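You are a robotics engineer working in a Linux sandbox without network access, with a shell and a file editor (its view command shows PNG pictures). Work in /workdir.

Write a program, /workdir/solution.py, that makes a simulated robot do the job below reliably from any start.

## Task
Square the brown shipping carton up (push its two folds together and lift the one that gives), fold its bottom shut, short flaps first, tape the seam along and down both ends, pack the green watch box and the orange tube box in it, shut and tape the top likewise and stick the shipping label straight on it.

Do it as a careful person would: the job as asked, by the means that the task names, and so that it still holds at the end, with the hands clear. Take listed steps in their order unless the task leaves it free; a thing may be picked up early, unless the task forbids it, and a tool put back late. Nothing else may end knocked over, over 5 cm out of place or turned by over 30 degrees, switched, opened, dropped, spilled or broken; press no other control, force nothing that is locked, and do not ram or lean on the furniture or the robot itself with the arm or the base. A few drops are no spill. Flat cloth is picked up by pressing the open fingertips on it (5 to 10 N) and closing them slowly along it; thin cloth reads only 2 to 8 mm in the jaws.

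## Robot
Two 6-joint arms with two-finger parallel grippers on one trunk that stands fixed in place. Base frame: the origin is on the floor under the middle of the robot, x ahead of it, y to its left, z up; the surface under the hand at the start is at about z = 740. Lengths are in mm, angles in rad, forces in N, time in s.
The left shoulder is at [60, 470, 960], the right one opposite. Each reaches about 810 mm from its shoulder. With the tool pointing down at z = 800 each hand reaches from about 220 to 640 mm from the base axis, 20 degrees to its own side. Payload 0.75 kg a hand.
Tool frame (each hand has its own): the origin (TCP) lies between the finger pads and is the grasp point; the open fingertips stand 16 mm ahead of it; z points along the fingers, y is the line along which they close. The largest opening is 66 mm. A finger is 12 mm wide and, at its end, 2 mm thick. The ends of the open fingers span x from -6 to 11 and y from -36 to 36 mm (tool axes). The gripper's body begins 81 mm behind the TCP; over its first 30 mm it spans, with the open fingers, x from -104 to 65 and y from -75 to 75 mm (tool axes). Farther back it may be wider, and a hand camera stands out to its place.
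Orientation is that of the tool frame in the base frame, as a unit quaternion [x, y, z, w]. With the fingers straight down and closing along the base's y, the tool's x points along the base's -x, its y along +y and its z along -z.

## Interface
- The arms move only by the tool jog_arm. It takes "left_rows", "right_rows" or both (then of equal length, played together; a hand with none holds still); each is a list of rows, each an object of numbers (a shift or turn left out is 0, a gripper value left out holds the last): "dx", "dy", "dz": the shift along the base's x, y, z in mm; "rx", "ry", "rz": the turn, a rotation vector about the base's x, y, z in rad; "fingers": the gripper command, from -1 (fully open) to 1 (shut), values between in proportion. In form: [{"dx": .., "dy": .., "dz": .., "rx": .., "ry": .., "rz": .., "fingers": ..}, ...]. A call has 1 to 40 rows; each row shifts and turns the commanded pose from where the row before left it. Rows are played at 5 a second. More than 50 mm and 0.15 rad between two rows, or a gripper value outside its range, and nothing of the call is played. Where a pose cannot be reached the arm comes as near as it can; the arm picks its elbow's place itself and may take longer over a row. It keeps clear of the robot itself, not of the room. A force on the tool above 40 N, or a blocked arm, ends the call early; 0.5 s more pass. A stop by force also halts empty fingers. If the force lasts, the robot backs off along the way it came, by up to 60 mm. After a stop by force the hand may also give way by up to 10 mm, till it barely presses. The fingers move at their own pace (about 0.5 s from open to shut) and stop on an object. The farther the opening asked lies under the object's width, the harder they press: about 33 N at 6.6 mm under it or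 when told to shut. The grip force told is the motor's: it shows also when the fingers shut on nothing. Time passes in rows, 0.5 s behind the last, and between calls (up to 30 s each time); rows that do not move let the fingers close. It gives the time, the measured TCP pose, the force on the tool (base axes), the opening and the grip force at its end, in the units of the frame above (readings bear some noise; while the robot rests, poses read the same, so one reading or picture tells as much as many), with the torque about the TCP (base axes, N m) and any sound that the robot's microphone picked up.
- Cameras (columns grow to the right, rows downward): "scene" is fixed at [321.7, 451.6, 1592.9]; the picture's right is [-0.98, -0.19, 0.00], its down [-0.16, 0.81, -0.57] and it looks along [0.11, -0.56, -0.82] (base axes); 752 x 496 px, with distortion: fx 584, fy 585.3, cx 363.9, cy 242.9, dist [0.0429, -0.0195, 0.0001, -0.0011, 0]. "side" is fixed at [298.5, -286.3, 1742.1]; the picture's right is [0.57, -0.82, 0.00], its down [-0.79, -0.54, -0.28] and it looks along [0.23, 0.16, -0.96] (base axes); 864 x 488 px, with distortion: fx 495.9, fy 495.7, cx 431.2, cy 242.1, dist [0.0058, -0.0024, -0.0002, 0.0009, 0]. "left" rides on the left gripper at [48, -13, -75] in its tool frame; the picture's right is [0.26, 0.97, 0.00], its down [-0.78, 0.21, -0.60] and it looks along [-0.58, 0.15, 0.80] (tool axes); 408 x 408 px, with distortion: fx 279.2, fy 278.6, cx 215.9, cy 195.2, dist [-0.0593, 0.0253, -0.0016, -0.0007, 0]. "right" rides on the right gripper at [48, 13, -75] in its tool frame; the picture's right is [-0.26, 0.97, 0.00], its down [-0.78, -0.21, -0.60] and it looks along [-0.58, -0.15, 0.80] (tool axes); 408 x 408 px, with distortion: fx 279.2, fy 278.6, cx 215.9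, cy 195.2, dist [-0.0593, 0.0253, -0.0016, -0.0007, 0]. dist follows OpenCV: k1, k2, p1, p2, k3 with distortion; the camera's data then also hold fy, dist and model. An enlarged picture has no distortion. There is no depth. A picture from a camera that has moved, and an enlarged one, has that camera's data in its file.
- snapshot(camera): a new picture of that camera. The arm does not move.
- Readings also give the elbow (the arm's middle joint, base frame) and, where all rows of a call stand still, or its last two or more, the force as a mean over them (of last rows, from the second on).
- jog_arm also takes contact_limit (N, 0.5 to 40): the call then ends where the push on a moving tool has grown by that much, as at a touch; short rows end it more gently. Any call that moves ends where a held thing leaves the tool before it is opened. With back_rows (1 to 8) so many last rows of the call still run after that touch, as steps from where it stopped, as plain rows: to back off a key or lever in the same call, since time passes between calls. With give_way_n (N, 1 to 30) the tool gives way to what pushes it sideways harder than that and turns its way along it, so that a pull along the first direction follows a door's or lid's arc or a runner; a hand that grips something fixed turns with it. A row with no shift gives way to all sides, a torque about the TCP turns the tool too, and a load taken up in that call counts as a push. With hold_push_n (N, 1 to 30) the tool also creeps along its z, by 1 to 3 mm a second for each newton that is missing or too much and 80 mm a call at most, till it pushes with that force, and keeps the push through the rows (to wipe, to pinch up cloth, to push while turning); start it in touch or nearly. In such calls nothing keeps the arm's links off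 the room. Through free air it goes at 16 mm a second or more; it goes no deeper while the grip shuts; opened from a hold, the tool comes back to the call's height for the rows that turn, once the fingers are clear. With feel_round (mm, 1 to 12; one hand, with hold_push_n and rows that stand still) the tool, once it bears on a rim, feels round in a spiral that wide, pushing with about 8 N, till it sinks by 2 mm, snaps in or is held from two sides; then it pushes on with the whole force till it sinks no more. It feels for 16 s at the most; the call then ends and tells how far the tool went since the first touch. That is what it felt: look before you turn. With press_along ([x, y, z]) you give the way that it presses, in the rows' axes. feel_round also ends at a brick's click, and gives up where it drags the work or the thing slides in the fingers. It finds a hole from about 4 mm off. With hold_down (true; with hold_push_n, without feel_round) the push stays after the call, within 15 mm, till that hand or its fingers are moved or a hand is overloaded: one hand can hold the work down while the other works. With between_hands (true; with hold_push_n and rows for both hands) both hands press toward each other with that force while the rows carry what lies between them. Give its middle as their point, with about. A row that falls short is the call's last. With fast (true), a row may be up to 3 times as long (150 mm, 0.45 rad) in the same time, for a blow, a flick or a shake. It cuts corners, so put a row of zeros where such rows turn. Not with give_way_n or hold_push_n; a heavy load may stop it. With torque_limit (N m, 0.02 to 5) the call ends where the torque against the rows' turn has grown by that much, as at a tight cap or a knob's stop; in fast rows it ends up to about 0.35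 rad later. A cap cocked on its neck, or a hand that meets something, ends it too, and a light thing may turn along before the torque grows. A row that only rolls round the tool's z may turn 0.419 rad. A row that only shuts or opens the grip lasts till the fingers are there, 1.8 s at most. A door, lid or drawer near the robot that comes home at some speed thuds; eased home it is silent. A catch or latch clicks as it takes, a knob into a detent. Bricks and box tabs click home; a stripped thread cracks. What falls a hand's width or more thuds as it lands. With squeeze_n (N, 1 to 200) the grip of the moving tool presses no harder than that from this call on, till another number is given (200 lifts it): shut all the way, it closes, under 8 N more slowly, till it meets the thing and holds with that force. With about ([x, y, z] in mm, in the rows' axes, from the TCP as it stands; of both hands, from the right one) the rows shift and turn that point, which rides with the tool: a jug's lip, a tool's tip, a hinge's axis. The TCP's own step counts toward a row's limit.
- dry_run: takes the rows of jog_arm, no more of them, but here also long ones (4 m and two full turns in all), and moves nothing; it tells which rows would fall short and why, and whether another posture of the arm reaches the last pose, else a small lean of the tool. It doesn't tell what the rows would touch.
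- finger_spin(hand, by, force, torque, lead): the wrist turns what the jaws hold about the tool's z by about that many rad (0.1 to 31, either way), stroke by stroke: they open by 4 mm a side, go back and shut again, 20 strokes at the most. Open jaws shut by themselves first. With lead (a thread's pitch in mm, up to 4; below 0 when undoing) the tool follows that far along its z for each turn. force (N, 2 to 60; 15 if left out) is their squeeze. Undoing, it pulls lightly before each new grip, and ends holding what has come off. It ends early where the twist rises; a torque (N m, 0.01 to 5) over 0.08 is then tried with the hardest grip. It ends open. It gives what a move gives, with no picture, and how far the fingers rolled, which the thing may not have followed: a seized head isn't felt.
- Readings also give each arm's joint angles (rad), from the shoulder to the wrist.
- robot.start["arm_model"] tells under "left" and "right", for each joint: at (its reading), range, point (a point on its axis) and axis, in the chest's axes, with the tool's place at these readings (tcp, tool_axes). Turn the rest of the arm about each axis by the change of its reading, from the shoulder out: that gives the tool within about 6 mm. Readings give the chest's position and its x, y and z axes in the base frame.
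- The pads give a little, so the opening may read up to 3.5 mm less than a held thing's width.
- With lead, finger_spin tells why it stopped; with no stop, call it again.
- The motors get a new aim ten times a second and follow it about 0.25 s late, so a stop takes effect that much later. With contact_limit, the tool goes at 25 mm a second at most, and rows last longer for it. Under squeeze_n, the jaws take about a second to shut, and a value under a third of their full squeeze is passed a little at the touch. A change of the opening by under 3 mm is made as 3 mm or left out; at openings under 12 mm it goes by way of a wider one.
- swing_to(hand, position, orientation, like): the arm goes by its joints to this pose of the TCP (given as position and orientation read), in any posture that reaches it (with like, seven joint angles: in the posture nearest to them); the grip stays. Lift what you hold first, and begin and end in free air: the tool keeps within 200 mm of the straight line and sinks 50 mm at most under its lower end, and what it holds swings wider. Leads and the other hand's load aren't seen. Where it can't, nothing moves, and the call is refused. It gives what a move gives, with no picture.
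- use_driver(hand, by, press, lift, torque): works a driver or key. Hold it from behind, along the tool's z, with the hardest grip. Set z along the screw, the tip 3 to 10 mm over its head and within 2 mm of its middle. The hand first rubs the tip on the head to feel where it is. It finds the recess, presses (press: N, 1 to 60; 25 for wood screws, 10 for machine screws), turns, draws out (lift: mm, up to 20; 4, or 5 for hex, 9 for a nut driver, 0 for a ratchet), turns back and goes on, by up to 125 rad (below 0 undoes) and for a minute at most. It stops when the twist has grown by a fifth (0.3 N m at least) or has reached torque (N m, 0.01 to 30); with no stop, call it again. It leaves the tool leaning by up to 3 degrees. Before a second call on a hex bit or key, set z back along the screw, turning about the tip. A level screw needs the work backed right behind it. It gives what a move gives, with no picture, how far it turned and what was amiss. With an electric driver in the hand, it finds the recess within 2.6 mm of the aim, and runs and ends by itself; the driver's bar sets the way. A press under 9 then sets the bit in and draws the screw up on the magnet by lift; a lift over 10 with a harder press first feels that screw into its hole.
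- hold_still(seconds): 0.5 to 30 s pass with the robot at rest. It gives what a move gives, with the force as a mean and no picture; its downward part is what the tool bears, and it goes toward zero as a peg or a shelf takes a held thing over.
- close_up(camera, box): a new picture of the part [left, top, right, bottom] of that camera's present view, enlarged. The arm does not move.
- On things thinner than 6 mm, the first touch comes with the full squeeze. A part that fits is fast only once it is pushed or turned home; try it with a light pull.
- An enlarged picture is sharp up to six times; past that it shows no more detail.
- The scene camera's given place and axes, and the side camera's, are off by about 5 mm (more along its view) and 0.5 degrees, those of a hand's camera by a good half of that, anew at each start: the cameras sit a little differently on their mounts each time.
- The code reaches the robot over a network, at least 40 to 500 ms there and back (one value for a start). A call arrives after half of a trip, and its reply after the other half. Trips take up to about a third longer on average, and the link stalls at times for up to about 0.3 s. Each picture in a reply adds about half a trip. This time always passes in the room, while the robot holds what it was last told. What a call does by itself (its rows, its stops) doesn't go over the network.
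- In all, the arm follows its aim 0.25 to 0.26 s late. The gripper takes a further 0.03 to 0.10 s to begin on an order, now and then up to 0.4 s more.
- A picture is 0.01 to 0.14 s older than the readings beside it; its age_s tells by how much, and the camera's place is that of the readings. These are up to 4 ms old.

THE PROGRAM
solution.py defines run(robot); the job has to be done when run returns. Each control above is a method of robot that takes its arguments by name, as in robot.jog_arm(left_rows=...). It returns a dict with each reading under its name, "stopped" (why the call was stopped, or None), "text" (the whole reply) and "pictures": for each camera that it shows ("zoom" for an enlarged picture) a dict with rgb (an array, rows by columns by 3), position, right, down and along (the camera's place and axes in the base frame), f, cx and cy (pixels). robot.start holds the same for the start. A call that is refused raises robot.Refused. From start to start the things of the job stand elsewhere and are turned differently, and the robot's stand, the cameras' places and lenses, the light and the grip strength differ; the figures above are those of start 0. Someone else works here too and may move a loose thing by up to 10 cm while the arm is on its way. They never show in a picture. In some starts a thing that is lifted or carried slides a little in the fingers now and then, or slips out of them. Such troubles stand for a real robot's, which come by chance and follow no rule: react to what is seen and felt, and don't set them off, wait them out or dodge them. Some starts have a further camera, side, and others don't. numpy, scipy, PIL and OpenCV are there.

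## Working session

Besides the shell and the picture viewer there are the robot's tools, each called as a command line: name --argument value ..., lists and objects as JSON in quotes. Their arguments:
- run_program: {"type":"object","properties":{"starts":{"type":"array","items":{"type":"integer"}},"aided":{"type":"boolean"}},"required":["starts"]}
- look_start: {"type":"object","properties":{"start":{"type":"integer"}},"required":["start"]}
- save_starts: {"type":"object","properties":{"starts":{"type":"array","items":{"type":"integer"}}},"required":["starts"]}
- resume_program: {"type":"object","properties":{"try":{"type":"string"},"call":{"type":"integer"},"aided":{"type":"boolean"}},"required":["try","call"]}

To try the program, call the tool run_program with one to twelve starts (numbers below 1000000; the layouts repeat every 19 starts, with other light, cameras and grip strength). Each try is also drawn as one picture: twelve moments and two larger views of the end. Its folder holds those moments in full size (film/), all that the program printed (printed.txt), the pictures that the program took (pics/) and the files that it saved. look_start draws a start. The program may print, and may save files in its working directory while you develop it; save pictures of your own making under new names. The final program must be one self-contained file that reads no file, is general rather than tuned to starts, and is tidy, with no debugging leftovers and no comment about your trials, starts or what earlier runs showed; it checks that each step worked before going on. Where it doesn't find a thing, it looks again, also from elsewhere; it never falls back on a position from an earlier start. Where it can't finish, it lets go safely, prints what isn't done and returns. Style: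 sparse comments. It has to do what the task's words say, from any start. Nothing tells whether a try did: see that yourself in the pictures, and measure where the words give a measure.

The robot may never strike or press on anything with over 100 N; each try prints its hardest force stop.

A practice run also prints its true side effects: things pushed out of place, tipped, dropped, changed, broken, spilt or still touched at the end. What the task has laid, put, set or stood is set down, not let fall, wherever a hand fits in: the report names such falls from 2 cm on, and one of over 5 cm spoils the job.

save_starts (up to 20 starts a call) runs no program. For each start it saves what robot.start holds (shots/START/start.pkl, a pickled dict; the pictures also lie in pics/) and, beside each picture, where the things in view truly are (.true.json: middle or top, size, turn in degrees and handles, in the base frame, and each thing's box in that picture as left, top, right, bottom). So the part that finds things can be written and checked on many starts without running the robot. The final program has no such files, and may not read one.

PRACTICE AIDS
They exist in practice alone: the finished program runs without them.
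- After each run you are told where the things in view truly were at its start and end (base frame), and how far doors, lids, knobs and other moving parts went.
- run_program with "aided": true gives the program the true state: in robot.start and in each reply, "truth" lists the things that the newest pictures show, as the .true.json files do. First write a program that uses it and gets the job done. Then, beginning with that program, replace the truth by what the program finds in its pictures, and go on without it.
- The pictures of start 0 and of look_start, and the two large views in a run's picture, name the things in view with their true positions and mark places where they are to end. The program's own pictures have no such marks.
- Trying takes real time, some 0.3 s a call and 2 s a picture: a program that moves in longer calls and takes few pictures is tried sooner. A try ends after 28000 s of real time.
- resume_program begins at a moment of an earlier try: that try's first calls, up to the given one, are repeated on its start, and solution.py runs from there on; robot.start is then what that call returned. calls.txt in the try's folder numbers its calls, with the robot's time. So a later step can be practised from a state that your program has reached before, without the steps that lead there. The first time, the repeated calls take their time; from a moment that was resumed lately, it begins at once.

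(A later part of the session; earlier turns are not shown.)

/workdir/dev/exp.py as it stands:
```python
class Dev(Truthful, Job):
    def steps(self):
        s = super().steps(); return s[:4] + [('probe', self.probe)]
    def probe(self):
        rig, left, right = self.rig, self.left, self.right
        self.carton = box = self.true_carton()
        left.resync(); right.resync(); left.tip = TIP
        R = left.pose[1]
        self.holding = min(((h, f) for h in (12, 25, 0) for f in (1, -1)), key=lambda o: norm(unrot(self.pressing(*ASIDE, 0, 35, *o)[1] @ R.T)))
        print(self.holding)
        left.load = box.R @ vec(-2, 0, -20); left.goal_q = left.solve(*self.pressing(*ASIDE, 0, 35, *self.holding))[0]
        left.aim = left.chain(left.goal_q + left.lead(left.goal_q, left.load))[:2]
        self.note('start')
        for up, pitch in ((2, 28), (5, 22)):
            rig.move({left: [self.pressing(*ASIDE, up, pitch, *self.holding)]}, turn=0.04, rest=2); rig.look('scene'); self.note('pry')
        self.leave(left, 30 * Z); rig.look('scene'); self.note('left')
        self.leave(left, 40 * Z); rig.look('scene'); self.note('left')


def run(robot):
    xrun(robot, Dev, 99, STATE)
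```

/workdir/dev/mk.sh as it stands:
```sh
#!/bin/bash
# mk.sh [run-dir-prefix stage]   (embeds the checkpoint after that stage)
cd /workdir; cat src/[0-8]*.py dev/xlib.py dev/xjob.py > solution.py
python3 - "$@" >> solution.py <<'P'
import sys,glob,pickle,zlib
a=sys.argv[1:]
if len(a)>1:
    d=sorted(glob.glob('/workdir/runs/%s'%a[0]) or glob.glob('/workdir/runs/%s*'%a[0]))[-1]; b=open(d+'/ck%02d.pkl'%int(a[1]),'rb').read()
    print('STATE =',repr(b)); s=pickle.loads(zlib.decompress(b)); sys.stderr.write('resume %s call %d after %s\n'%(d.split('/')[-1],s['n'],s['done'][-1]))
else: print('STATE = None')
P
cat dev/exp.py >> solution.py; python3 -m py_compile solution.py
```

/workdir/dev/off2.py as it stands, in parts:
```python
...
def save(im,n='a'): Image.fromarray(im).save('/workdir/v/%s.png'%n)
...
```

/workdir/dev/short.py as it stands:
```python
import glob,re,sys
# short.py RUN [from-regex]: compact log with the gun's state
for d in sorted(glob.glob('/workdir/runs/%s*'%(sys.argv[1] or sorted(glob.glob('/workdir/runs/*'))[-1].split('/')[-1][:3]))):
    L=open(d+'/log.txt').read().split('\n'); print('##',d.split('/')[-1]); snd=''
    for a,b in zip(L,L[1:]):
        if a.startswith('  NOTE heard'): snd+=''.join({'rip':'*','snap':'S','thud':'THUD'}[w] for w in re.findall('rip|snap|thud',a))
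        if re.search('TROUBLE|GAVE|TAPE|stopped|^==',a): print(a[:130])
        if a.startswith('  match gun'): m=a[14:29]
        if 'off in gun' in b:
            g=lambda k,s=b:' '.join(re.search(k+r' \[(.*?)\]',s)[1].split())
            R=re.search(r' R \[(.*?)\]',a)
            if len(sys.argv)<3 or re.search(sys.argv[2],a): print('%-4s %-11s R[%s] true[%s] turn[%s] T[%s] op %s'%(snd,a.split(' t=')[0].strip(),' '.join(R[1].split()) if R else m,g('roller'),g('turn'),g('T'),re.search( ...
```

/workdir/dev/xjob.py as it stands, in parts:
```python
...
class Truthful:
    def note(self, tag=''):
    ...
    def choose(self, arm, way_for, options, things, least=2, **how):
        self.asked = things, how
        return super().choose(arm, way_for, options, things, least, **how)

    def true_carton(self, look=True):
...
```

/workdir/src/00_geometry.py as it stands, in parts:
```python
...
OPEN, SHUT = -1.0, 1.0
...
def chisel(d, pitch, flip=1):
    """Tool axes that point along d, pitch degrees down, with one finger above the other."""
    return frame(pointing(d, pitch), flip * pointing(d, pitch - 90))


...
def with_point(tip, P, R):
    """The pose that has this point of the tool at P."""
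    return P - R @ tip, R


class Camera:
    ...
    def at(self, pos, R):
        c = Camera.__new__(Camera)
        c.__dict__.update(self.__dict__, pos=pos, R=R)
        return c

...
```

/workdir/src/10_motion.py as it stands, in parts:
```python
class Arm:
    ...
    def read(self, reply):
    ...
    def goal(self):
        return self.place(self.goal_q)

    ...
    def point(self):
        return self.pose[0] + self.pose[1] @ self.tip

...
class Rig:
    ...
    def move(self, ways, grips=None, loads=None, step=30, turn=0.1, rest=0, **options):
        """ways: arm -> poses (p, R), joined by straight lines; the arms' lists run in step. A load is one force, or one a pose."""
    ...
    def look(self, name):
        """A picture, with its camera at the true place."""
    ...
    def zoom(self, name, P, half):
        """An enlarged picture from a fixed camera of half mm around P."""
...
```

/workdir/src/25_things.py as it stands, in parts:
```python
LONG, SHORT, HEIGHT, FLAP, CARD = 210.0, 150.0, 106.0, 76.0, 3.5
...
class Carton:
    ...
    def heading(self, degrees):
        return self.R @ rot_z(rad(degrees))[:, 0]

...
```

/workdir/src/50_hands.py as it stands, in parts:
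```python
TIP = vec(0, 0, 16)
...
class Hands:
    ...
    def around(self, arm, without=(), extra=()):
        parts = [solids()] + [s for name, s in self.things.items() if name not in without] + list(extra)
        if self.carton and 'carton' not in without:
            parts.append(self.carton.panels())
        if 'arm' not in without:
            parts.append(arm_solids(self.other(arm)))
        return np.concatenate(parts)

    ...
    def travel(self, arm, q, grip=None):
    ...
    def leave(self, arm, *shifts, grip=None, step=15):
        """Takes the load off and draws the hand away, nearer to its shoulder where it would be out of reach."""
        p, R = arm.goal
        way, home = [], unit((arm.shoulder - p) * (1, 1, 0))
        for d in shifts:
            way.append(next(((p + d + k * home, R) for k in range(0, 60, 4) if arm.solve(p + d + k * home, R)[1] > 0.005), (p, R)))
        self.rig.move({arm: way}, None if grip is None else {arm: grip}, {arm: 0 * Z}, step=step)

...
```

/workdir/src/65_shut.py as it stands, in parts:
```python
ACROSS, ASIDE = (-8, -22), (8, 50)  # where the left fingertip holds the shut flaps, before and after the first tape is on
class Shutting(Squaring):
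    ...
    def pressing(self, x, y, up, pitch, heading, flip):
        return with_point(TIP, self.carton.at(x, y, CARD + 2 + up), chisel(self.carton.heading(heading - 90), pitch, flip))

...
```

resume_program --try "061_start55" --call 358 --aided true

```text
start 55: the program ran to its end; ended at 564 s after 9 calls; force stops 0; side effects: post carton front bottom is still touched; picture: runs/070_start55/film.png
truly, at the start (base frame, mm): brown shipping carton middle [445.0, -144.0, 742.0], turned -72.0 degrees; green watch box middle [343.0, 135.0, 770.0], turned -46.0 degrees; brown shipping carton inside top [401.0, -158.0, 818.0], turned -72.0 degrees; orange tube box middle [496.0, 104.0, 768.0], turned -124.0 degrees; shipping label middle [601.0, 123.0, 815.0], turned -88.0 degrees; brown shipping carton back bottom flap middle [405.0, -315.0, 751.0], turned to 0.0 degrees (shut 90.0, open 0.0); brown shipping carton front bottom flap middle [359.0, -172.0, 742.0], turned to 0.0 degrees (shut 90.0, open 0.0); brown shipping carton left bottom flap middle [353.0, -142.0, 748.0], turned to 0.0 degrees (shut 90.0, open 0.0); brown shipping carton back wall middle [492.0, -286.0, 751.0], turned to 178.0 degrees (shut 90.0, open 0.0); brown shipping carton right bottom flap middle [419.0, -342.0, 744.0], turned to -0.0 degrees (shut 90.0, open 0.0); brown shipping carton left wall middle [436.0, -115.0, 748.0], turned to 2.0 degrees (shut 90.0, open 0.0); order board middle [420.0, 170.0, 744.0], turned -90.0 degrees; brown shipping carton right wall middle [502.0, -315.0, 744.0], turned to 2.0 degrees (shut 90.0, open 0.0); brown shipping carton left top flap middle [519.0, -88.0, 748.0], turned to 0.0 degrees (shut 90.0, open 0.0);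 brown shipping carton back top flap middle [579.0, -258.0, 751.0], turned to 0.0 degrees (shut 90.0, open 0.0); brown shipping carton front top flap middle [532.0, -115.0, 742.0], turned to 0.0 degrees (shut 90.0, open 0.0)
truly, at the end (base frame, mm): brown shipping carton middle [386.0, -28.0, 917.0], turned -177.0 degrees; green watch box middle [343.0, 135.0, 770.0], turned -46.0 degrees; brown shipping carton inside top [391.0, -104.0, 965.0], turned -177.0 degrees; orange tube box middle [496.0, 104.0, 768.0], turned -124.0 degrees; shipping label middle [601.0, 123.0, 815.0], turned -88.0 degrees; brown shipping carton front bottom flap middle [389.0, -66.0, 970.0], turned to 90.3 degrees (shut 90.0, open 0.0); brown shipping carton left bottom flap middle [459.0, -101.0, 965.0], turned to 91.7 degrees (shut 90.0, open 0.0); brown shipping carton right bottom flap middle [322.0, -108.0, 967.0], turned to 91.5 degrees (shut 90.0, open 0.0); brown shipping carton back bottom flap middle [393.0, -143.0, 971.0], turned to 90.4 degrees (shut 90.0, open 0.0); brown shipping carton left wall middle [496.0, -100.0, 916.0], turned to 89.9 degrees (shut 90.0, open 0.0); brown shipping carton right wall middle [283.0, -110.0, 920.0], turned to 89.9 degrees (shut 90.0, open 0.0); red tape gun middle [483.0, -512.0, 769.0], turned 11.0 degrees; brown shipping carton front top flap middle [384.0, -29.0, 826.0], turned to -0.8 degrees (shut 90.0, open 0.0); brown shipping carton back wall middle [393.0, -182.0, 918.0], turned to 90.1 degrees (shut 90.0, open 0.0); brown shipping carton left top flap middle [495.0, -101.0, 828.0], turned to 0.0 degrees (shut 90.0, open 0.0); brown shipping carton right top flap middle [281.0, -111.0, 832.0], turned to -0.0 degrees (shut 90.0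, open 0.0)
truly, parts that move: brown shipping carton back bottom flap turns from 90 (shut) to 0 (open) degrees: 0 at the start, 0 to 90.4 on the way, 90.4 at the end; brown shipping carton front bottom flap turns from 90 (shut) to 0 (open) degrees: 0 at the start, 0 to 90.3 on the way, 90.3 at the end; brown shipping carton left bottom flap turns from 90 (shut) to 0 (open) degrees: 0 at the start, 0 to 92 on the way, 91.7 at the end; brown shipping carton back wall turns from 90 (shut) to 0 (open) degrees: 178 at the start, 90.1 to 178 on the way, 90.1 at the end; brown shipping carton right bottom flap turns from 90 (shut) to 0 (open) degrees: -0 at the start, -0 to 91.9 on the way, 91.5 at the end; brown shipping carton left wall turns from 90 (shut) to 0 (open) degrees: 2 at the start, 2 to 89.9 on the way, 89.9 at the end; brown shipping carton right wall turns from 90 (shut) to 0 (open) degrees: 2 at the start, 2 to 89.9 on the way, 89.9 at the end; brown shipping carton left top flap turns from 90 (shut) to 0 (open) degrees: 0 at the start, 0 to 0 on the way, 0 at the end
```

```bash
cd /workdir && dev/lg | cut -c1-220
```

```text
#### 070_start55
== 4 probe t=558 calls 249 cpu 1
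(12, -1)
start      t=558 L [ 8 49  3] [ 0  2 19] op 0.0 66.0 [ 400 -107  922] yaw 3 tilt 0 skew 0 [92 90 92 90] [ 0 -1  0  1]
pry        t=560 L [ 8 49  4] [ 2 -2 18] op 0.0 66.0 [ 400 -107  922] yaw 3 tilt 0 skew 0 [92 90 92 90] [0 0 0 1]
pry        t=561 L [ 8 49  3] [ 2  2 24] op 0.0 66.0 [ 400 -108  924] yaw 3 tilt 2 skew 0 [92 90 92 90] [ 0 -7  0  1]
left       t=563 L [ 7 49  3] [ 2 -1 -4] op 0.0 66.0 [ 399 -105  931] yaw 3 tilt 1 skew 0 [92 90 92 90] [ 0 -1  0  1]
left       t=564 L [ 8 49  3] [ 0 -1 -3] op 0.0 66.0 [ 397 -104  970] yaw 3 tilt 1 skew 0 [92 90 92 90] [ 0 -1  0  1]
== end t=564 calls 258 cpu 1
```

```bash
cd /workdir && python3 - <<'P'
s=open('dev/exp.py').read()
a=s.index("        for up, pitch in"); b=s.index("def run(")
s=s[:a]+'''        self.rig.zoom('scene', left.point, 50); self.rig.zoom('side', left.point, 50); rig.look('left')
        def hold(x, heading, flip):
            return [with_point(TIP, box.at(x, 22, CARD + 2 + up), chisel(box.heading(90 - heading), 45, flip)) for up in (50, 0)]
        right.tip = TIP
        _, way, q = self.choose(right, hold, [(x, h, f) for x in (30, 45) for h in (0, -12, 12) for f in (1, -1)], self.around(right, ('carton',)), opening=0)
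        self.travel(right, q, SHUT)
        rig.move({right: way[1:]}, loads={right: -14 * Z}, step=10, rest=2); rig.look('scene'); self.note('held')
        for f in (0, 4, 8, 12, 16, 20):
            rig.move({left: [(None, None)]}, loads={left: f * Z}, rest=2); rig.look('scene'); self.note('pull %d' % f)
            if left.point[2] > box.p[2] + 15: break
        self.leave(left, 30 * Z); rig.look('scene'); self.note('left')
        self.leave(right, 40 * Z); rig.look('scene'); self.note('left')


'''+s[b:]
open('dev/exp.py','w').write(s)
P
dev/mk.sh 061_start55 3
```

```text
resume 061_start55 call 249 after fold the near short flap of the bottom
```

resume_program --try "061_start55" --call 358 --aided true

```text
start 55: the program ran to its end; ended at 578 s after 25 calls; force stops 0; side effects: post carton front bottom is still touched; picture: runs/071_start55/film.png
truly, at the start (base frame, mm): brown shipping carton middle [445.0, -144.0, 742.0], turned -72.0 degrees; green watch box middle [343.0, 135.0, 770.0], turned -46.0 degrees; brown shipping carton inside top [401.0, -158.0, 818.0], turned -72.0 degrees; orange tube box middle [496.0, 104.0, 768.0], turned -124.0 degrees; shipping label middle [601.0, 123.0, 815.0], turned -88.0 degrees; brown shipping carton back bottom flap middle [405.0, -315.0, 751.0], turned to 0.0 degrees (shut 90.0, open 0.0); brown shipping carton front bottom flap middle [359.0, -172.0, 742.0], turned to 0.0 degrees (shut 90.0, open 0.0); brown shipping carton left bottom flap middle [353.0, -142.0, 748.0], turned to 0.0 degrees (shut 90.0, open 0.0); brown shipping carton back wall middle [492.0, -286.0, 751.0], turned to 178.0 degrees (shut 90.0, open 0.0); brown shipping carton right bottom flap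 middle [419.0, -342.0, 744.0], turned to -0.0 degrees (shut 90.0, open 0.0); brown shipping carton left wall middle [436.0, -115.0, 748.0], turned to 2.0 degrees (shut 90.0, open 0.0); order board middle [420.0, 170.0, 744.0], turned -90.0 degrees; brown shipping carton right wall middle [502.0, -315.0, 744.0], turned to 2.0 degrees (shut 90.0, open 0.0); brown shipping carton left top flap middle [519.0, -88.0, 748.0], turned to 0.0 degrees (shut 90.0, open 0.0); brown shipping carton back top flap middle [579.0, -258.0, 751.0], turned to 0.0 degrees (shut 90.0, open 0.0); brown shipping carton front top flap middle [532.0, -115.0, 742.0], turned to 0.0 degrees (shut 90.0, open 0.0)
truly, at the end (base frame, mm): brown shipping carton middle [387.0, -25.0, 876.0], turned -177.0 degrees; green watch box middle [343.0, 135.0, 770.0], turned -46.0 degrees; brown shipping carton inside top [391.0, -103.0, 920.0], turned -177.0 degrees; orange tube box middle [496.0, 104.0, 768.0], turned -124.0 degrees; shipping label middle [601.0, 123.0, 815.0], turned -88.0 degrees; brown shipping carton front bottom flap middle [389.0, -65.0, 927.0], turned to 90.4 degrees (shut 90.0, open 0.0); brown shipping carton left bottom flap middle [460.0, -100.0, 920.0], turned to 91.2 degrees (shut 90.0, open 0.0); brown shipping carton back bottom flap middle [393.0, -142.0, 925.0], turned to 90.4 degrees (shut 90.0, open 0.0); brown shipping carton right bottom flap middle [323.0, -106.0, 922.0], turned to 91.1 degrees (shut 90.0, open 0.0); brown shipping carton left wall middle [497.0, -96.0, 871.0], turned to 89.9 degrees (shut 90.0, open 0.0); brown shipping carton back wall middle [394.0, -178.0, 870.0], turned to 90.1 degrees (shut 90.0, open 0.0); brown shipping carton right wall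 middle [284.0, -107.0, 874.0], turned to 89.9 degrees (shut 90.0, open 0.0); brown shipping carton front top flap middle [385.0, -23.0, 784.0], turned to 1.4 degrees (shut 90.0, open 0.0); brown shipping carton left top flap middle [496.0, -93.0, 784.0], turned to 0.0 degrees (shut 90.0, open 0.0); brown shipping carton right top flap middle [282.0, -104.0, 787.0], turned to -0.0 degrees (shut 90.0, open 0.0); brown shipping carton back top flap middle [393.0, -175.0, 779.0], turned to 0.0 degrees (shut 90.0, open 0.0)
truly, parts that move: brown shipping carton back bottom flap turns from 90 (shut) to 0 (open) degrees: 0 at the start, 0 to 90.4 on the way, 90.4 at the end; brown shipping carton front bottom flap turns from 90 (shut) to 0 (open) degrees: 0 at the start, 0 to 90.4 on the way, 90.4 at the end; brown shipping carton left bottom flap turns from 90 (shut) to 0 (open) degrees: 0 at the start, 0 to 92 on the way, 91.2 at the end; brown shipping carton back wall turns from 90 (shut) to 0 (open) degrees: 178 at the start, 90.1 to 178 on the way, 90.1 at the end; brown shipping carton right bottom flap turns from 90 (shut) to 0 (open) degrees: -0 at the start, -0 to 91.9 on the way, 91.1 at the end; brown shipping carton left wall turns from 90 (shut) to 0 (open) degrees: 2 at the start, 2 to 89.9 on the way, 89.9 at the end; brown shipping carton right wall turns from 90 (shut) to 0 (open) degrees: 2 at the start, 2 to 89.9 on the way, 89.9 at the end; brown shipping carton left top flap turns from 90 (shut) to 0 (open) degrees: 0 at the start, 0 to 0 on the way, 0 at the end
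```

```bash
cd /workdir && dev/lg | cut -c1-220; python3 -c "
from PIL import Image
import glob
fs=sorted(glob.glob('runs/071_start55/pics/*.png'))[1:4]
ims=[Image.open(f).convert('RGB') for f in fs]
W=Image.new('RGB',(1500,500))
for k,i in enumerate(ims):
    i.thumbnail((500,500)); W.paste(i,(k*500,0))
W.save('v/a.png')"
```

```text
#### 071_start55
== 4 probe t=558 calls 249 cpu 0
(12, -1)
start      t=558 L [ 8 49  3] [ 0  2 19] op 0.0 66.0 [ 400 -107  922] yaw 3 tilt 0 skew 0 [92 90 92 90] [ 0 -1  0  1]
  choose right hold room 20.0 (30, 0, 1) [0.58 0.35 1.53 0.77 1.03 0.09]
held       t=567 L [ 9 49  3] [-2  6 21] R [28 20  3] [-4 -7 14] op 0.0 0.0 [ 400 -107  922] yaw 3 tilt 0 skew 0 [92 90 91 90] [0 0 0 2]
pull 0     t=568 L [ 9 49  3] [-2  3  7] R [27 20  3] [-4 -5 13] op 0.0 0.0 [ 400 -106  922] yaw 3 tilt 0 skew 0 [92 90 91 90] [0 0 0 2]
pull 4     t=570 L [ 9 49  3] [0 3 3] R [27 20  3] [-2 -5 15] op 0.0 0.0 [ 400 -106  922] yaw 3 tilt 0 skew 0 [91 90 91 90] [0 0 0 1]
pull 8     t=571 L [ 8 49  3] [0 2 1] R [27 20  3] [-2 -4 12] op 0.0 0.0 [ 401 -106  922] yaw 3 tilt 0 skew 0 [91 90 91 90] [0 0 0 1]
pull 12    t=573 L [ 8 49  3] [-1  2  0] R [27 19  3] [-4 -4 11] op 0.0 0.0 [ 401 -106  922] yaw 3 tilt 0 skew 0 [91 90 91 90] [0 0 0 1]
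pull 16    t=574 L [ 8 48  3] [ 0  1 -6] R [27 20  4] [-2 -3 11] op 0.0 0.0 [ 402 -106  922] yaw 3 tilt 0 skew 0 [91 90 91 90] [0 0 0 1]
pull 20    t=575 L [ 8 48  3] [ 0  0 -8] R [27 20  3] [-1 -2 11] op 0.0 0.0 [ 403 -106  923] yaw 3 tilt 1 skew 0 [91 90 91 90] [0 0 0 1]
left       t=576 L [ 8 48  3] [ 3 -4 -6] R [27 19  3] [ 0  1 10] op 0.0 0.0 [ 399 -102  922] yaw 3 tilt 0 skew 0 [91 90 91 90] [0 2 0 0]
left       t=578 L [ 8 49  3] [ 1 -1 -2] R [28 21 38] [ 0  1 -2] op 0.0 0.0 [ 398 -103  926] yaw 3 tilt 2 skew 0 [91 90 91 90] [0 1 0 0]
== end t=578 calls 274 cpu 1
```

View /workdir/v/a.png

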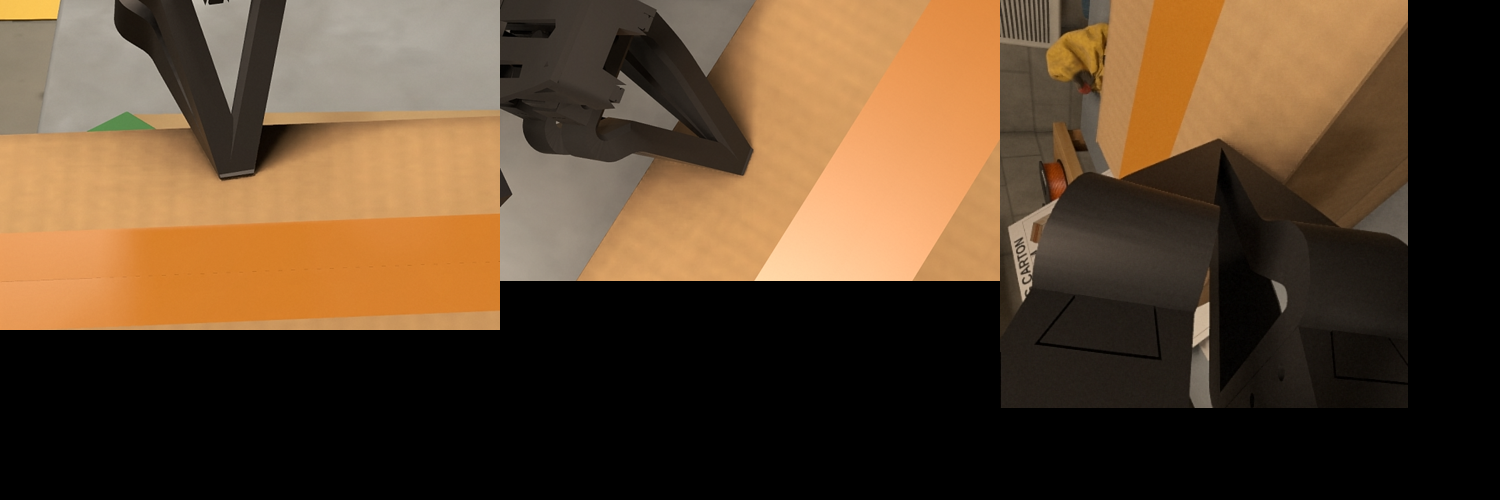

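```bash
cd /workdir && python3 - <<'P'
s=open('dev/exp.py').read()
a=s.index("        self.rig.zoom('scene', left"); b=s.index("def run(")
s=s[:a]+'''        def test(tag):
            p = left.goal
            rig.move({left: [(p[0] + 25 * Z, None)]}, loads={left: 4 * Z}, rest=2); rig.look('scene'); self.note(tag)
            free = (left.point - self.true_carton(False).p)[2] > 10
            if not free: rig.move({left: [p]}, loads={left: -8 * Z}, rest=2, step=8)
            return free
        rig.move({left: [(None, None)]}, loads={left: -6 * Z}, rest=2)
        rig.move({left: [(left.goal[0] + 8 * Z, None)]}, {left: 0.4}, rest=3); rig.look('scene'); self.note('opened')
        if test('open'): return
        rig.move({left: [self.pressing(*ASIDE, 0, 35, *self.holding)]}, {left: SHUT}, rest=3)
        rig.move({left: [self.pressing(*ASIDE, 0, 60, *self.holding)]}, loads={left: -12 * Z}, turn=0.05, rest=3); rig.look('scene'); self.note('steep')
        if test('steep'): return


'''+s[b:]
open('dev/exp.py','w').write(s)
P
dev/mk.sh 061_start55 3
```

```text
resume 061_start55 call 249 after fold the near short flap of the bottom
```

resume_program --try "061_start55" --call 358 --aided true

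```text
start 55: the program ran to its end; ended at 562 s after 6 calls; force stops 0; side effects: post carton front bottom is still touched; picture: runs/072_start55/film.png
truly, at the start (base frame, mm): brown shipping carton middle [445.0, -144.0, 742.0], turned -72.0 degrees; green watch box middle [343.0, 135.0, 770.0], turned -46.0 degrees; brown shipping carton inside top [401.0, -158.0, 818.0], turned -72.0 degrees; orange tube box middle [496.0, 104.0, 768.0], turned -124.0 degrees; shipping label middle [601.0, 123.0, 815.0], turned -88.0 degrees; brown shipping carton back bottom flap middle [405.0, -315.0, 751.0], turned to 0.0 degrees (shut 90.0, open 0.0); brown shipping carton front bottom flap middle [359.0, -172.0, 742.0], turned to 0.0 degrees (shut 90.0, open 0.0); brown shipping carton left bottom flap middle [353.0, -142.0, 748.0], turned to 0.0 degrees (shut 90.0, open 0.0); brown shipping carton back wall middle [492.0, -286.0, 751.0], turned to 178.0 degrees (shut 90.0, open 0.0); brown shipping carton right bottom flap middle [419.0, -342.0, 744.0], turned to -0.0 degrees (shut 90.0, open 0.0); brown shipping carton left wall middle [436.0, -115.0, 748.0], turned to 2.0 degrees (shut 90.0, open 0.0); order board middle [420.0, 170.0, 744.0], turned -90.0 degrees; brown shipping carton right wall middle [502.0, -315.0, 744.0], turned to 2.0 degrees (shut 90.0, open 0.0); brown shipping carton left top flap middle [519.0, -88.0, 748.0], turned to 0.0 degrees (shut 90.0, open 0.0); brown shipping carton back top flap middle [579.0, -258.0, 751.0], turned to 0.0 degrees (shut 90.0, open 0.0); brown shipping carton front top flap middle [532.0, -115.0, 742.0], turned to 0.0 degrees (shut 90.0, open 0.0)
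truly, at the end (base frame, mm): brown shipping carton middle [387.0, -19.0, 875.0], turned -177.0 degrees; green watch box middle [343.0, 135.0, 770.0], turned -46.0 degrees; brown shipping carton inside top [392.0, -97.0, 920.0], turned -177.0 degrees; orange tube box middle [496.0, 104.0, 768.0], turned -124.0 degrees; shipping label middle [601.0, 123.0, 815.0], turned -88.0 degrees; brown shipping carton front bottom flap middle [390.0, -58.0, 927.0], turned to 90.3 degrees (shut 90.0, open 0.0); brown shipping carton left bottom flap middle [461.0, -93.0, 920.0], turned to 91.8 degrees (shut 90.0, open 0.0); brown shipping carton right bottom flap middle [324.0, -100.0, 922.0], turned to 91.6 degrees (shut 90.0, open 0.0); brown shipping carton back bottom flap middle [395.0, -135.0, 924.0], turned to 90.4 degrees (shut 90.0, open 0.0); brown shipping carton left wall middle [498.0, -90.0, 871.0], turned to 89.9 degrees (shut 90.0, open 0.0); brown shipping carton right wall middle [285.0, -101.0, 874.0], turned to 89.9 degrees (shut 90.0, open 0.0); red tape gun middle [483.0, -512.0, 769.0], turned 11.0 degrees; brown shipping carton back wall middle [396.0, -172.0, 871.0], turned to 90.1 degrees (shut 90.0, open 0.0); brown shipping carton front top flap middle [386.0, -17.0, 784.0], turned to 1.4 degrees (shut 90.0, open 0.0); brown shipping carton left top flap middle [497.0, -87.0, 784.0], turned to 0.0 degrees (shut 90.0, open 0.0); brown shipping carton right top flap middle [283.0, -99.0, 787.0], turned to -0.0 degrees (shut 90.0, open 0.0)
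truly, parts that move: brown shipping carton back bottom flap turns from 90 (shut) to 0 (open) degrees: 0 at the start, 0 to 90.4 on the way, 90.4 at the end; brown shipping carton front bottom flap turns from 90 (shut) to 0 (open) degrees: 0 at the start, 0 to 90.3 on the way, 90.3 at the end; brown shipping carton left bottom flap turns from 90 (shut) to 0 (open) degrees: 0 at the start, 0 to 92 on the way, 91.8 at the end; brown shipping carton back wall turns from 90 (shut) to 0 (open) degrees: 178 at the start, 90.1 to 178 on the way, 90.1 at the end; brown shipping carton right bottom flap turns from 90 (shut) to 0 (open) degrees: -0 at the start, -0 to 91.9 on the way, 91.6 at the end; brown shipping carton left wall turns from 90 (shut) to 0 (open) degrees: 2 at the start, 2 to 89.9 on the way, 89.9 at the end; brown shipping carton right wall turns from 90 (shut) to 0 (open) degrees: 2 at the start, 2 to 89.9 on the way, 89.9 at the end; brown shipping carton left top flap turns from 90 (shut) to 0 (open) degrees: 0 at the start, 0 to 0 on the way, 0 at the end
```

```bash
cd /workdir && dev/lg | cut -c1-220
```

```text
#### 072_start55
== 4 probe t=558 calls 249 cpu 0
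(12, -1)
start      t=558 L [ 8 49  3] [ 0  2 19] op 0.0 66.0 [ 400 -107  922] yaw 3 tilt 0 skew 0 [92 90 92 90] [ 0 -1  0  1]
opened     t=560 L [ 9 44 12] [0 0 9] op 17.8 66.0 [ 400 -102  922] yaw 3 tilt 0 skew 0 [92 90 92 90] [0 3 0 1]
open       t=562 L [ 9 43 11] [ 2 -3 -2] op 20.1 66.0 [399 -97 926] yaw 3 tilt 2 skew 0 [92 90 92 90] [0 1 0 1]
== end t=562 calls 255 cpu 0
```

```bash
cd /workdir && python3 - <<'P'
s=open('dev/exp.py').read()
a=s.index("        rig.move({left: [(left.goal[0] + 8 * Z, None)]}, {left: 0.4}"); b=s.index("def run(")
s=s[:a]+'''        for pitch in (50, 65, 85, 20):
            rig.move({left: [self.pressing(*ASIDE, 0, pitch, *self.holding)]}, loads={left: -10 * Z}, turn=0.05, rest=3); rig.look('scene'); self.note('steep %d' % pitch)
            if test('test'): return


'''+s[b:]
open('dev/exp.py','w').write(s)
P
dev/mk.sh 061_start55 3
```

```text
resume 061_start55 call 249 after fold the near short flap of the bottom
```

resume_program --try "061_start55" --call 358 --aided true

```text
start 55: the program ran to its end; ended at 569 s after 11 calls; force stops 0; side effects: none; picture: runs/073_start55/film.png
truly, at the start (base frame, mm): brown shipping carton middle [445.0, -144.0, 742.0], turned -72.0 degrees; green watch box middle [343.0, 135.0, 770.0], turned -46.0 degrees; brown shipping carton inside top [401.0, -158.0, 818.0], turned -72.0 degrees; orange tube box middle [496.0, 104.0, 768.0], turned -124.0 degrees; shipping label middle [601.0, 123.0, 815.0], turned -88.0 degrees; brown shipping carton back bottom flap middle [405.0, -315.0, 751.0], turned to 0.0 degrees (shut 90.0, open 0.0); brown shipping carton front bottom flap middle [359.0, -172.0, 742.0], turned to 0.0 degrees (shut 90.0, open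 0.0); brown shipping carton left bottom flap middle [353.0, -142.0, 748.0], turned to 0.0 degrees (shut 90.0, open 0.0); brown shipping carton back wall middle [492.0, -286.0, 751.0], turned to 178.0 degrees (shut 90.0, open 0.0); brown shipping carton right bottom flap middle [419.0, -342.0, 744.0], turned to -0.0 degrees (shut 90.0, open 0.0); brown shipping carton left wall middle [436.0, -115.0, 748.0], turned to 2.0 degrees (shut 90.0, open 0.0); order board middle [420.0, 170.0, 744.0], turned -90.0 degrees; brown shipping carton right wall middle [502.0, -315.0, 744.0], turned to 2.0 degrees (shut 90.0, open 0.0); brown shipping carton left top flap middle [519.0, -88.0, 748.0], turned to 0.0 degrees (shut 90.0, open 0.0); brown shipping carton back top flap middle [579.0, -258.0, 751.0], turned to 0.0 degrees (shut 90.0, open 0.0); brown shipping carton front top flap middle [532.0, -115.0, 742.0], turned to 0.0 degrees (shut 90.0, open 0.0)
truly, at the end (base frame, mm): brown shipping carton middle [388.0, -28.0, 869.0], turned -177.0 degrees; green watch box middle [343.0, 135.0, 770.0], turned -46.0 degrees; brown shipping carton inside top [393.0, -104.0, 916.0], turned -177.0 degrees; orange tube box middle [496.0, 104.0, 768.0], turned -124.0 degrees; shipping label middle [601.0, 123.0, 815.0], turned -88.0 degrees; brown shipping carton front bottom flap middle [390.0, -66.0, 922.0], turned to 90.3 degrees (shut 90.0, open 0.0); brown shipping carton left bottom flap middle [461.0, -101.0, 917.0], turned to 91.5 degrees (shut 90.0, open 0.0); brown shipping carton right bottom flap middle [324.0, -108.0, 917.0], turned to 91.4 degrees (shut 90.0, open 0.0); brown shipping carton back bottom flap middle [395.0, -143.0, 922.0], turned to 90.4 degrees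 (shut 90.0, open 0.0); brown shipping carton left wall middle [499.0, -99.0, 869.0], turned to 89.9 degrees (shut 90.0, open 0.0); brown shipping carton right wall middle [286.0, -110.0, 869.0], turned to 89.9 degrees (shut 90.0, open 0.0); red tape gun middle [483.0, -512.0, 769.0], turned 11.0 degrees; brown shipping carton back wall middle [397.0, -181.0, 869.0], turned to 90.1 degrees (shut 90.0, open 0.0); brown shipping carton front top flap middle [388.0, -28.0, 778.0], turned to 0.2 degrees (shut 90.0, open 0.0); brown shipping carton left top flap middle [499.0, -99.0, 782.0], turned to 0.0 degrees (shut 90.0, open 0.0); brown shipping carton right top flap middle [286.0, -110.0, 782.0], turned to -0.0 degrees (shut 90.0, open 0.0)
truly, parts that move: brown shipping carton back bottom flap turns from 90 (shut) to 0 (open) degrees: 0 at the start, 0 to 90.4 on the way, 90.4 at the end; brown shipping carton front bottom flap turns from 90 (shut) to 0 (open) degrees: 0 at the start, 0 to 90.3 on the way, 90.3 at the end; brown shipping carton left bottom flap turns from 90 (shut) to 0 (open) degrees: 0 at the start, 0 to 92 on the way, 91.5 at the end; brown shipping carton back wall turns from 90 (shut) to 0 (open) degrees: 178 at the start, 90.1 to 178 on the way, 90.1 at the end; brown shipping carton right bottom flap turns from 90 (shut) to 0 (open) degrees: -0 at the start, -0 to 91.9 on the way, 91.4 at the end; brown shipping carton left wall turns from 90 (shut) to 0 (open) degrees: 2 at the start, 2 to 89.9 on the way, 89.9 at the end; brown shipping carton right wall turns from 90 (shut) to 0 (open) degrees: 2 at the start, 2 to 89.9 on the way, 89.9 at the end; brown shipping carton left top flap turns from 90 (shut) to 0 (open) degrees: 0 at the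 start, 0 to 0 on the way, 0 at the end
```

```bash
cd /workdir && dev/lg | cut -c1-220
```

```text
#### 073_start55
== 4 probe t=558 calls 249 cpu 0
(12, -1)
start      t=558 L [ 8 49  3] [ 0  2 19] op 0.0 66.0 [ 400 -107  922] yaw 3 tilt 0 skew 0 [92 90 92 90] [ 0 -1  0  1]
steep 50   t=562 L [ 9 49  3] [-3  3 17] op 0.0 66.0 [ 400 -109  922] yaw 3 tilt 0 skew 0 [92 90 92 90] [ 0 -2  0  1]
test       t=563 L [ 8 48  9] [ 0 -1 -2] op 0.0 66.0 [ 400 -103  922] yaw 3 tilt 0 skew 0 [92 90 92 90] [0 2 0 1]
steep 65   t=567 L [ 8 49  2] [-4  6 16] op 0.0 66.0 [ 400 -108  922] yaw 3 tilt 0 skew 0 [92 90 91 90] [ 0 -2  0  1]
test       t=568 L [ 8 49 10] [-2  3 -2] op 0.0 66.0 [ 399 -104  922] yaw 3 tilt 0 skew 0 [92 90 91 90] [0 0 0 1]
== end t=568 calls 260 cpu 1
```

```bash
cd /workdir && python3 dev/short.py 066 | cut -c1-140 | head -70; python3 dev/short.py 061_start43 | cut -c1-140 | sed -n '/== 11/,$p' | tail -22
```

```text
## 066_start44
== 4 probe t=325 calls 180 cpu 0
     gun         R[  [ 496 -457]  ] true[221 -393 25] turn[-0.3 1.4 0.] T[-0.1 0.2 -0.] op 22.2
     flat        R[  [ 496 -457]  ] true[221 -393 25] turn[-0.3 1.4 0.] T[-0.1 0.2 -0.] op 22.2
     tilt 8      R[112 -166 161] true[114 -166 157] turn[-0.2 1. -0.3] T[0. 0.3 0.] op 22.5
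     tilt 85     R[30 -170 -22] true[29 -168 -27] turn[-0.3 1.4 0.2] T[-0.1 0.1 -0.] op 22.2
     gun         R[  [ 502 -457]  ] true[228 -403 24] turn[-0.2 1. -1.2] T[-0.1 0.2 0.] op 22.2
     flat        R[  [ 502 -457]  ] true[227 -402 23] turn[-0.3 1.4 -1.] T[-0.1 0.2 0.] op 22.2
     tilt 8      R[112 -164 159] true[109 -160 152] turn[-0.2 1.2 -1.3] T[0. 0.2 0.1] op 22.5
     tilt 85     R[32 -172 -23] true[25 -169 -23] turn[-0.1 0.7 -1.4] T[0. 0. -0.] op 22.2
== 5 fold the long flaps of the bottom and tape them t=445 calls 259 cpu 2
  NOTE stopped in row 1 (right hand): the force on the tool passed its limit at 40 N (the readings are from after the stop); the c
     gun         R[  [ 498 -458]  ] true[193 -397 25] turn[-0.1 0.6 -0.8] T[-0.1 0.3 0.] op 22.5
     ready       R[144 -1 -63] true[136 3 -62] turn[-0.3 1.5 -1.5] T[0. 0.1 -0.] op 22.2
     116 -52 80  R[117 -5 -55] true[120 2 -56] turn[-0.4 2.3 1.7] T[0.1 -0.7 -0.] op 23.5
*    116 -36 80  R[117 -6 -40] true[123 1 -41] turn[-0.4 2. 2.7] T[0.2 -0.9 -0.1] op 23.5
*    116 -20 80  R[114 -2 -14] true[122 4 -15] turn[-0.3 1.9 3.] T[0.1 -0.7 -0.1] op 23.5
     116 -5 80   R[113 -2 -1] true[120 2 -1] turn[-0.2 1.3 2.7] T[0.2 -0.8 -0.1] op 23.5
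*    116 6 80    R[107 4 7] true[115 9 6] turn[-0.3 1.5 3.3] T[0.1 -0.4 -0.] op 23.5
     115 16 79   R[107 3 8] true[115 8 8] turn[-0.3 1.6 3.2] T[0.1 -0.3 0.] op 23.5
     106 16 77   R[98 0 18] true[97 8 15] turn[-0.5 2.5 0.2] T[-0.1 0.1 0.1] op 22.5
     104 11 75   R[96 -1 16] true[95 6 14] turn[-0.4 2. 0.3] T[0. -0.1 0.1] op 22.5
**   70 11 61    R[69 -5 15] true[70 -1 14] turn[-0.3 1.4 0.8] T[0.2 -0.4 0.1] op 22.8
     aside       R[68 -5 15] true[69 2 14] turn[-0.4 2. 0.7] T[0.1 -0.4 0.] op 22.8
**   38 11 54    R[37 -5 15] true[37 -1 14] turn[-0.2 1.2 0.5] T[0. -0.3 0.] op 22.8
*    6 11 47     R[4 -5 15] true[5 0 14] turn[-0.2 1.3 0.8] T[0.2 -0.4 0.] op 22.8
**   -25 11 40   R[-27 -3 15] true[-28 3 13] turn[-0.4 1.9 0.1] T[0. -0.5 -0.1] op 22.8
     after       R[-29 0 13] true[-28 3 14] turn[-0.2 1.1 1.1] T[0.1 -0.4 0.1] op 22.8
*    -50 11 22   R[-52 -4 13] true[-52 1 14] turn[-0.3 1.6 1.2] T[0.1 -0.7 0.1] op 22.8
*    -75 11 22   R[-77 -4 11] true[-75 1 14] turn[-0.3 1.8 2.] T[0.1 -0.7 0.1] op 23.0
*    -100 11 22  R[-101 -5 10] true[-98 2 14] turn[-0.4 2.3 2.4] T[0.2 -0.7 0.1] op 23.0
     -121 11 28  R[-128 -11 0] true[-128 -5 -2] turn[-0.4 2.1 0.3] T[-0. 0.2 -0.1] op 22.5
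     -121 -6 28  R[-124 -4 -11] true[-124 1 -13] turn[-0.3 1.8 0.2] T[-0. 0.4 0.1] op 22.5
*    -116 -12 28 R[-114 -4 -12] true[-120 -7 -22] turn[0.1 -0.7 -2.1] T[-0.1 1. -0.1] op 22.5
     -116 -24 28 R[-113 -5 -25] true[-121 -10 -36] turn[0.2 -1. -2.6] T[-0.2 1.2 0.1] op 22.8
*    -116 -36 28 R[-113 -4 -37] true[-121 -11 -48] turn[0.3 -1.4 -2.7] T[-0.2 1.2 0.] op 22.8
     -116 -52 28 R[-114 -6 -54] true[-121 -12 -65] turn[0.2 -1.3 -2.5] T[-0.1 1.2 0.] op 22.8
     near leg    R[-114 -6 -54] true[-121 -12 -65] turn[0.2 -1.3 -2.5] T[-0.1 1.2 0.] op 22.8
     taped       R[-149 -9 45] true[-157 -17 34] turn[0.3 -1.7 -2.6] T[0. 0.2 -0.1] op 22.5
  NOTE heard: snap, thud / stopped in row 21 (right hand): the held thing left the tool; the commanded pose is now the measured on
TROUBLE something slipped out of the right hand
STHUD gun         R[  [ 474 -531]  ] true[129 -520 24] turn[-0.2 1.2 -0.6] T[-0. 0.3 0.1] op 22.2
     ready       R[143 -1 -64] true[139 0 -66] turn[-0.1 0.7 -0.5] T[0. 0.1 -0.] op 22.2
     116 -52 80  R[117 1 -55] true[120 4 -58] turn[-0.3 1.6 1.3] T[0.1 -0.6 0.] op 23.0
*    116 -36 80  R[114 -1 -41] true[123 4 -44] turn[-0.3 1.9 3.1] T[0.2 -0.7 -0.1] op 23.0
*    116 -20 80  R[114 -2 -16] true[122 0 -19] turn[-0.2 1. 3.] T[0.2 -0.8 -0.1] op 23.0
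*    116 -5 80   R[113 -1 2] true[121 2 0] turn[-0.3 1.6 2.9] T[0.1 -0.7 -0.1] op 23.0
*    116 6 80    R[106 6 10] true[114 9 7] turn[-0.2 1.2 2.8] T[0. -0.4 -0.1] op 23.0
     115 16 79   R[107 6 10] true[114 8 7] turn[-0.2 1. 2.7] T[0.2 -0.3 0.] op 23.0
     106 16 77   R[101 -2 15] true[107 1 12] turn[-0.3 1.6 2.3] T[-0. -0.1 0.] op 23.0
     106 20 77   R[94 1 17] true[92 5 15] turn[-0.3 1.7 0.1] T[0.1 0.1 -0.] op 22.5
     104 11 75   R[93 2 17] true[92 5 14] turn[-0.3 1.7 0.1] T[-0. 0. 0.1] op 22.2
**   70 11 61    R[70 -4 16] true[70 -2 14] turn[-0.2 1.3 0.5] T[0.1 -0.4 0.1] op 22.2
     aside       R[69 -4 16] true[69 -2 14] turn[-0.2 1.3 0.5] T[0.2 -0.5 0.1] op 22.2
*    36 11 54    R[35 -2 16] true[36 1 14] turn[-0.3 1.5 0.5] T[0.1 -0.4 0.1] op 22.5
**   3 11 47     R[1 -1 16] true[1 2 13] turn[-0.3 1.5 0.2] T[0.1 -0.5 0.] op 22.5
**   -30 11 40   R[-33 -2 15] true[-32 0 13] turn[-0.2 0.9 0.6] T[0.1 -0.6 0.] op 22.5
     after       R[-34 4 11] true[-31 1 14] turn[0.1 -0.6 2.] T[0.2 -0.7 0.2] op 22.8
*    -53 11 22   R[-57 -3 10] true[-52 -3 15] turn[-0.1 0.3 2.5] T[0.1 -0.5 0.1] op 22.8
*    -53 11 22   R[-56 2 9] true[-51 -2 16] turn[0.2 -1.2 3.1] T[0.1 -0.7 0.1] op 23.0
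     -76 11 22   R[-80 -4 7] true[-74 -8 15] turn[0.2 -1.1 3.2] T[0.1 -0.6 0.2] op 23.0
     -100 11 22  R[-103 -4 7] true[-98 -10 13] turn[0.3 -1.7 2.9] T[0.1 -0.7 0.2] op 23.0
     -121 11 28  R[-128 -10 -1] true[-129 -16 -6] turn[0.2 -1.2 -0.6] T[0. 0.2 -0.1] op 22.0
     -121 -6 28  R[-127 -2 -13] true[-128 -8 -16] turn[0.3 -1.4 -0.3] T[0. 0.3 -0.] op 22.0
     -116 -12 28 R[-113 -3 -12] true[-123 -21 -26] turn[0.8 -4.6 -3.6] T[-0. 0.8 0.1] op 22.5
     -116 -24 28 R[-112 -3 -26] true[-122 -21 -40] turn[0.8 -4.4 -3.7] T[-0. 1. -0.2] op 22.5
     -116 -36 28 R[-112 -1 -38] true[-123 -20 -53] turn[0.9 -4.7 -3.8] T[-0.2 1.1 -0.1] op 22.5
     -116 -52 28 R[-112 -2 -54] true[-123 -21 -69] turn[0.8 -4.7 -3.7] T[-0.2 1.1 -0.] op 22.5
     near leg    R[-112 -2 -54] true[-123 -21 -69] turn[0.8 -4.7 -3.7] T[-0.2 1.1 -0.] op 22.5
S    taped       R[-149 -4 45] true[-160 -22 30] turn[0.8 -4.5 -3.9] T[0.1 0.3 0.1] op 22.5
     aside       R[66 -5 14] true[75 -4 13] turn[-0.2 0.9 3.] T[-0. -0.4 0.] op 21.9
*    36 11 67    R[32 -2 13] true[42 -3 14] turn[-0.1 0.5 3.3] T[-0.1 -0.2 0.1] op 21.9
*    2 11 65     R[-3 -1 13] true[8 -2 13] turn[-0.1 0.4 3.5] T[-0.1 -0.2 0.1] op 21.9
*    -31 11 63   R[-36 1 13] true[-27 2 13] turn[-0.1 0.7 3.] T[0. -0.2 0.1] op 21.9
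*    -65 11 61   R[-71 -2 12] true[-61 -1 13] turn[-0.2 0.8 3.2] T[0.1 -0.2 0.1] op 21.9
     after       R[-74 4 10] true[-62 -1 13] turn[0.1 -0.5 3.9] T[0. -0.3 0.] op 21.9
*    -82 11 28   R[-90 -4 1] true[-78 1 14] turn[-0.3 1.7 5.5] T[0.1 -0.4 0.1] op 22.4
     -82 11 28   R[-89 2 -3] true[-76 1 14] turn[-0. 0.1 6.9] T[0. -0.6 -0.] op 22.4
     -82 11 28   R[-88 1 -6] true[-74 2 13] turn[-0.1 0.5 7.5] T[0. -0.7 0.1] op 22.7
     -100 11 28  R[-103 -3 -9] true[-87 -4 14] turn[0. -0.2 8.6] T[0.1 -0.9 0.1] op 23.2
*    -121 11 28  R[-128 -8 -2] true[-120 -8 2] turn[-0.1 0.4 2.8] T[0. 0.4 0.1] op 21.9
     -121 -6 28  R[-127 -2 -16] true[-120 -2 -11] turn[-0.1 0.6 3.] T[-0. 0.4 -0.] op 21.9
*    -116 -12 28 R[-121 4 -19] true[-122 -7 -25] turn[0.5 -2.5 -0.5] T[0. 1.1 0.] op 21.6
     -116 -24 28 R[-122 0 -27] true[-122 -12 -31] turn[0.5 -2.6 0.1] T[-0.1 1.1 -0.] op 21.6
*    -116 -36 28 R[-122 1 -40] true[-121 -10 -44] turn[0.4 -2.3 0.1] T[-0.2 1.1 -0.1] op 21.6
S*   -116 -52 28 R[-122 0 -56] true[-123 -13 -62] turn[0.5 -2.8 -0.4] T[-0.1 1.2 0.] op 21.6
     near leg    R[-122 0 -56] true[-123 -13 -62] turn[0.5 -2.8 -0.4] T[-0.1 1.2 0.] op 21.6
S    taped       R[-153 0 44] true[-152 -11 39] turn[0.4 -2.4 0.1] T[0.1 0.3 -0.] op 21.6
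  TAPE (np.True_,)
== 12 stick the label on t=1474 calls 794 cpu 78
== 13 clear the hands t=1562 calls 843 cpu 80
== end t=1568 calls 844 cpu 80
```

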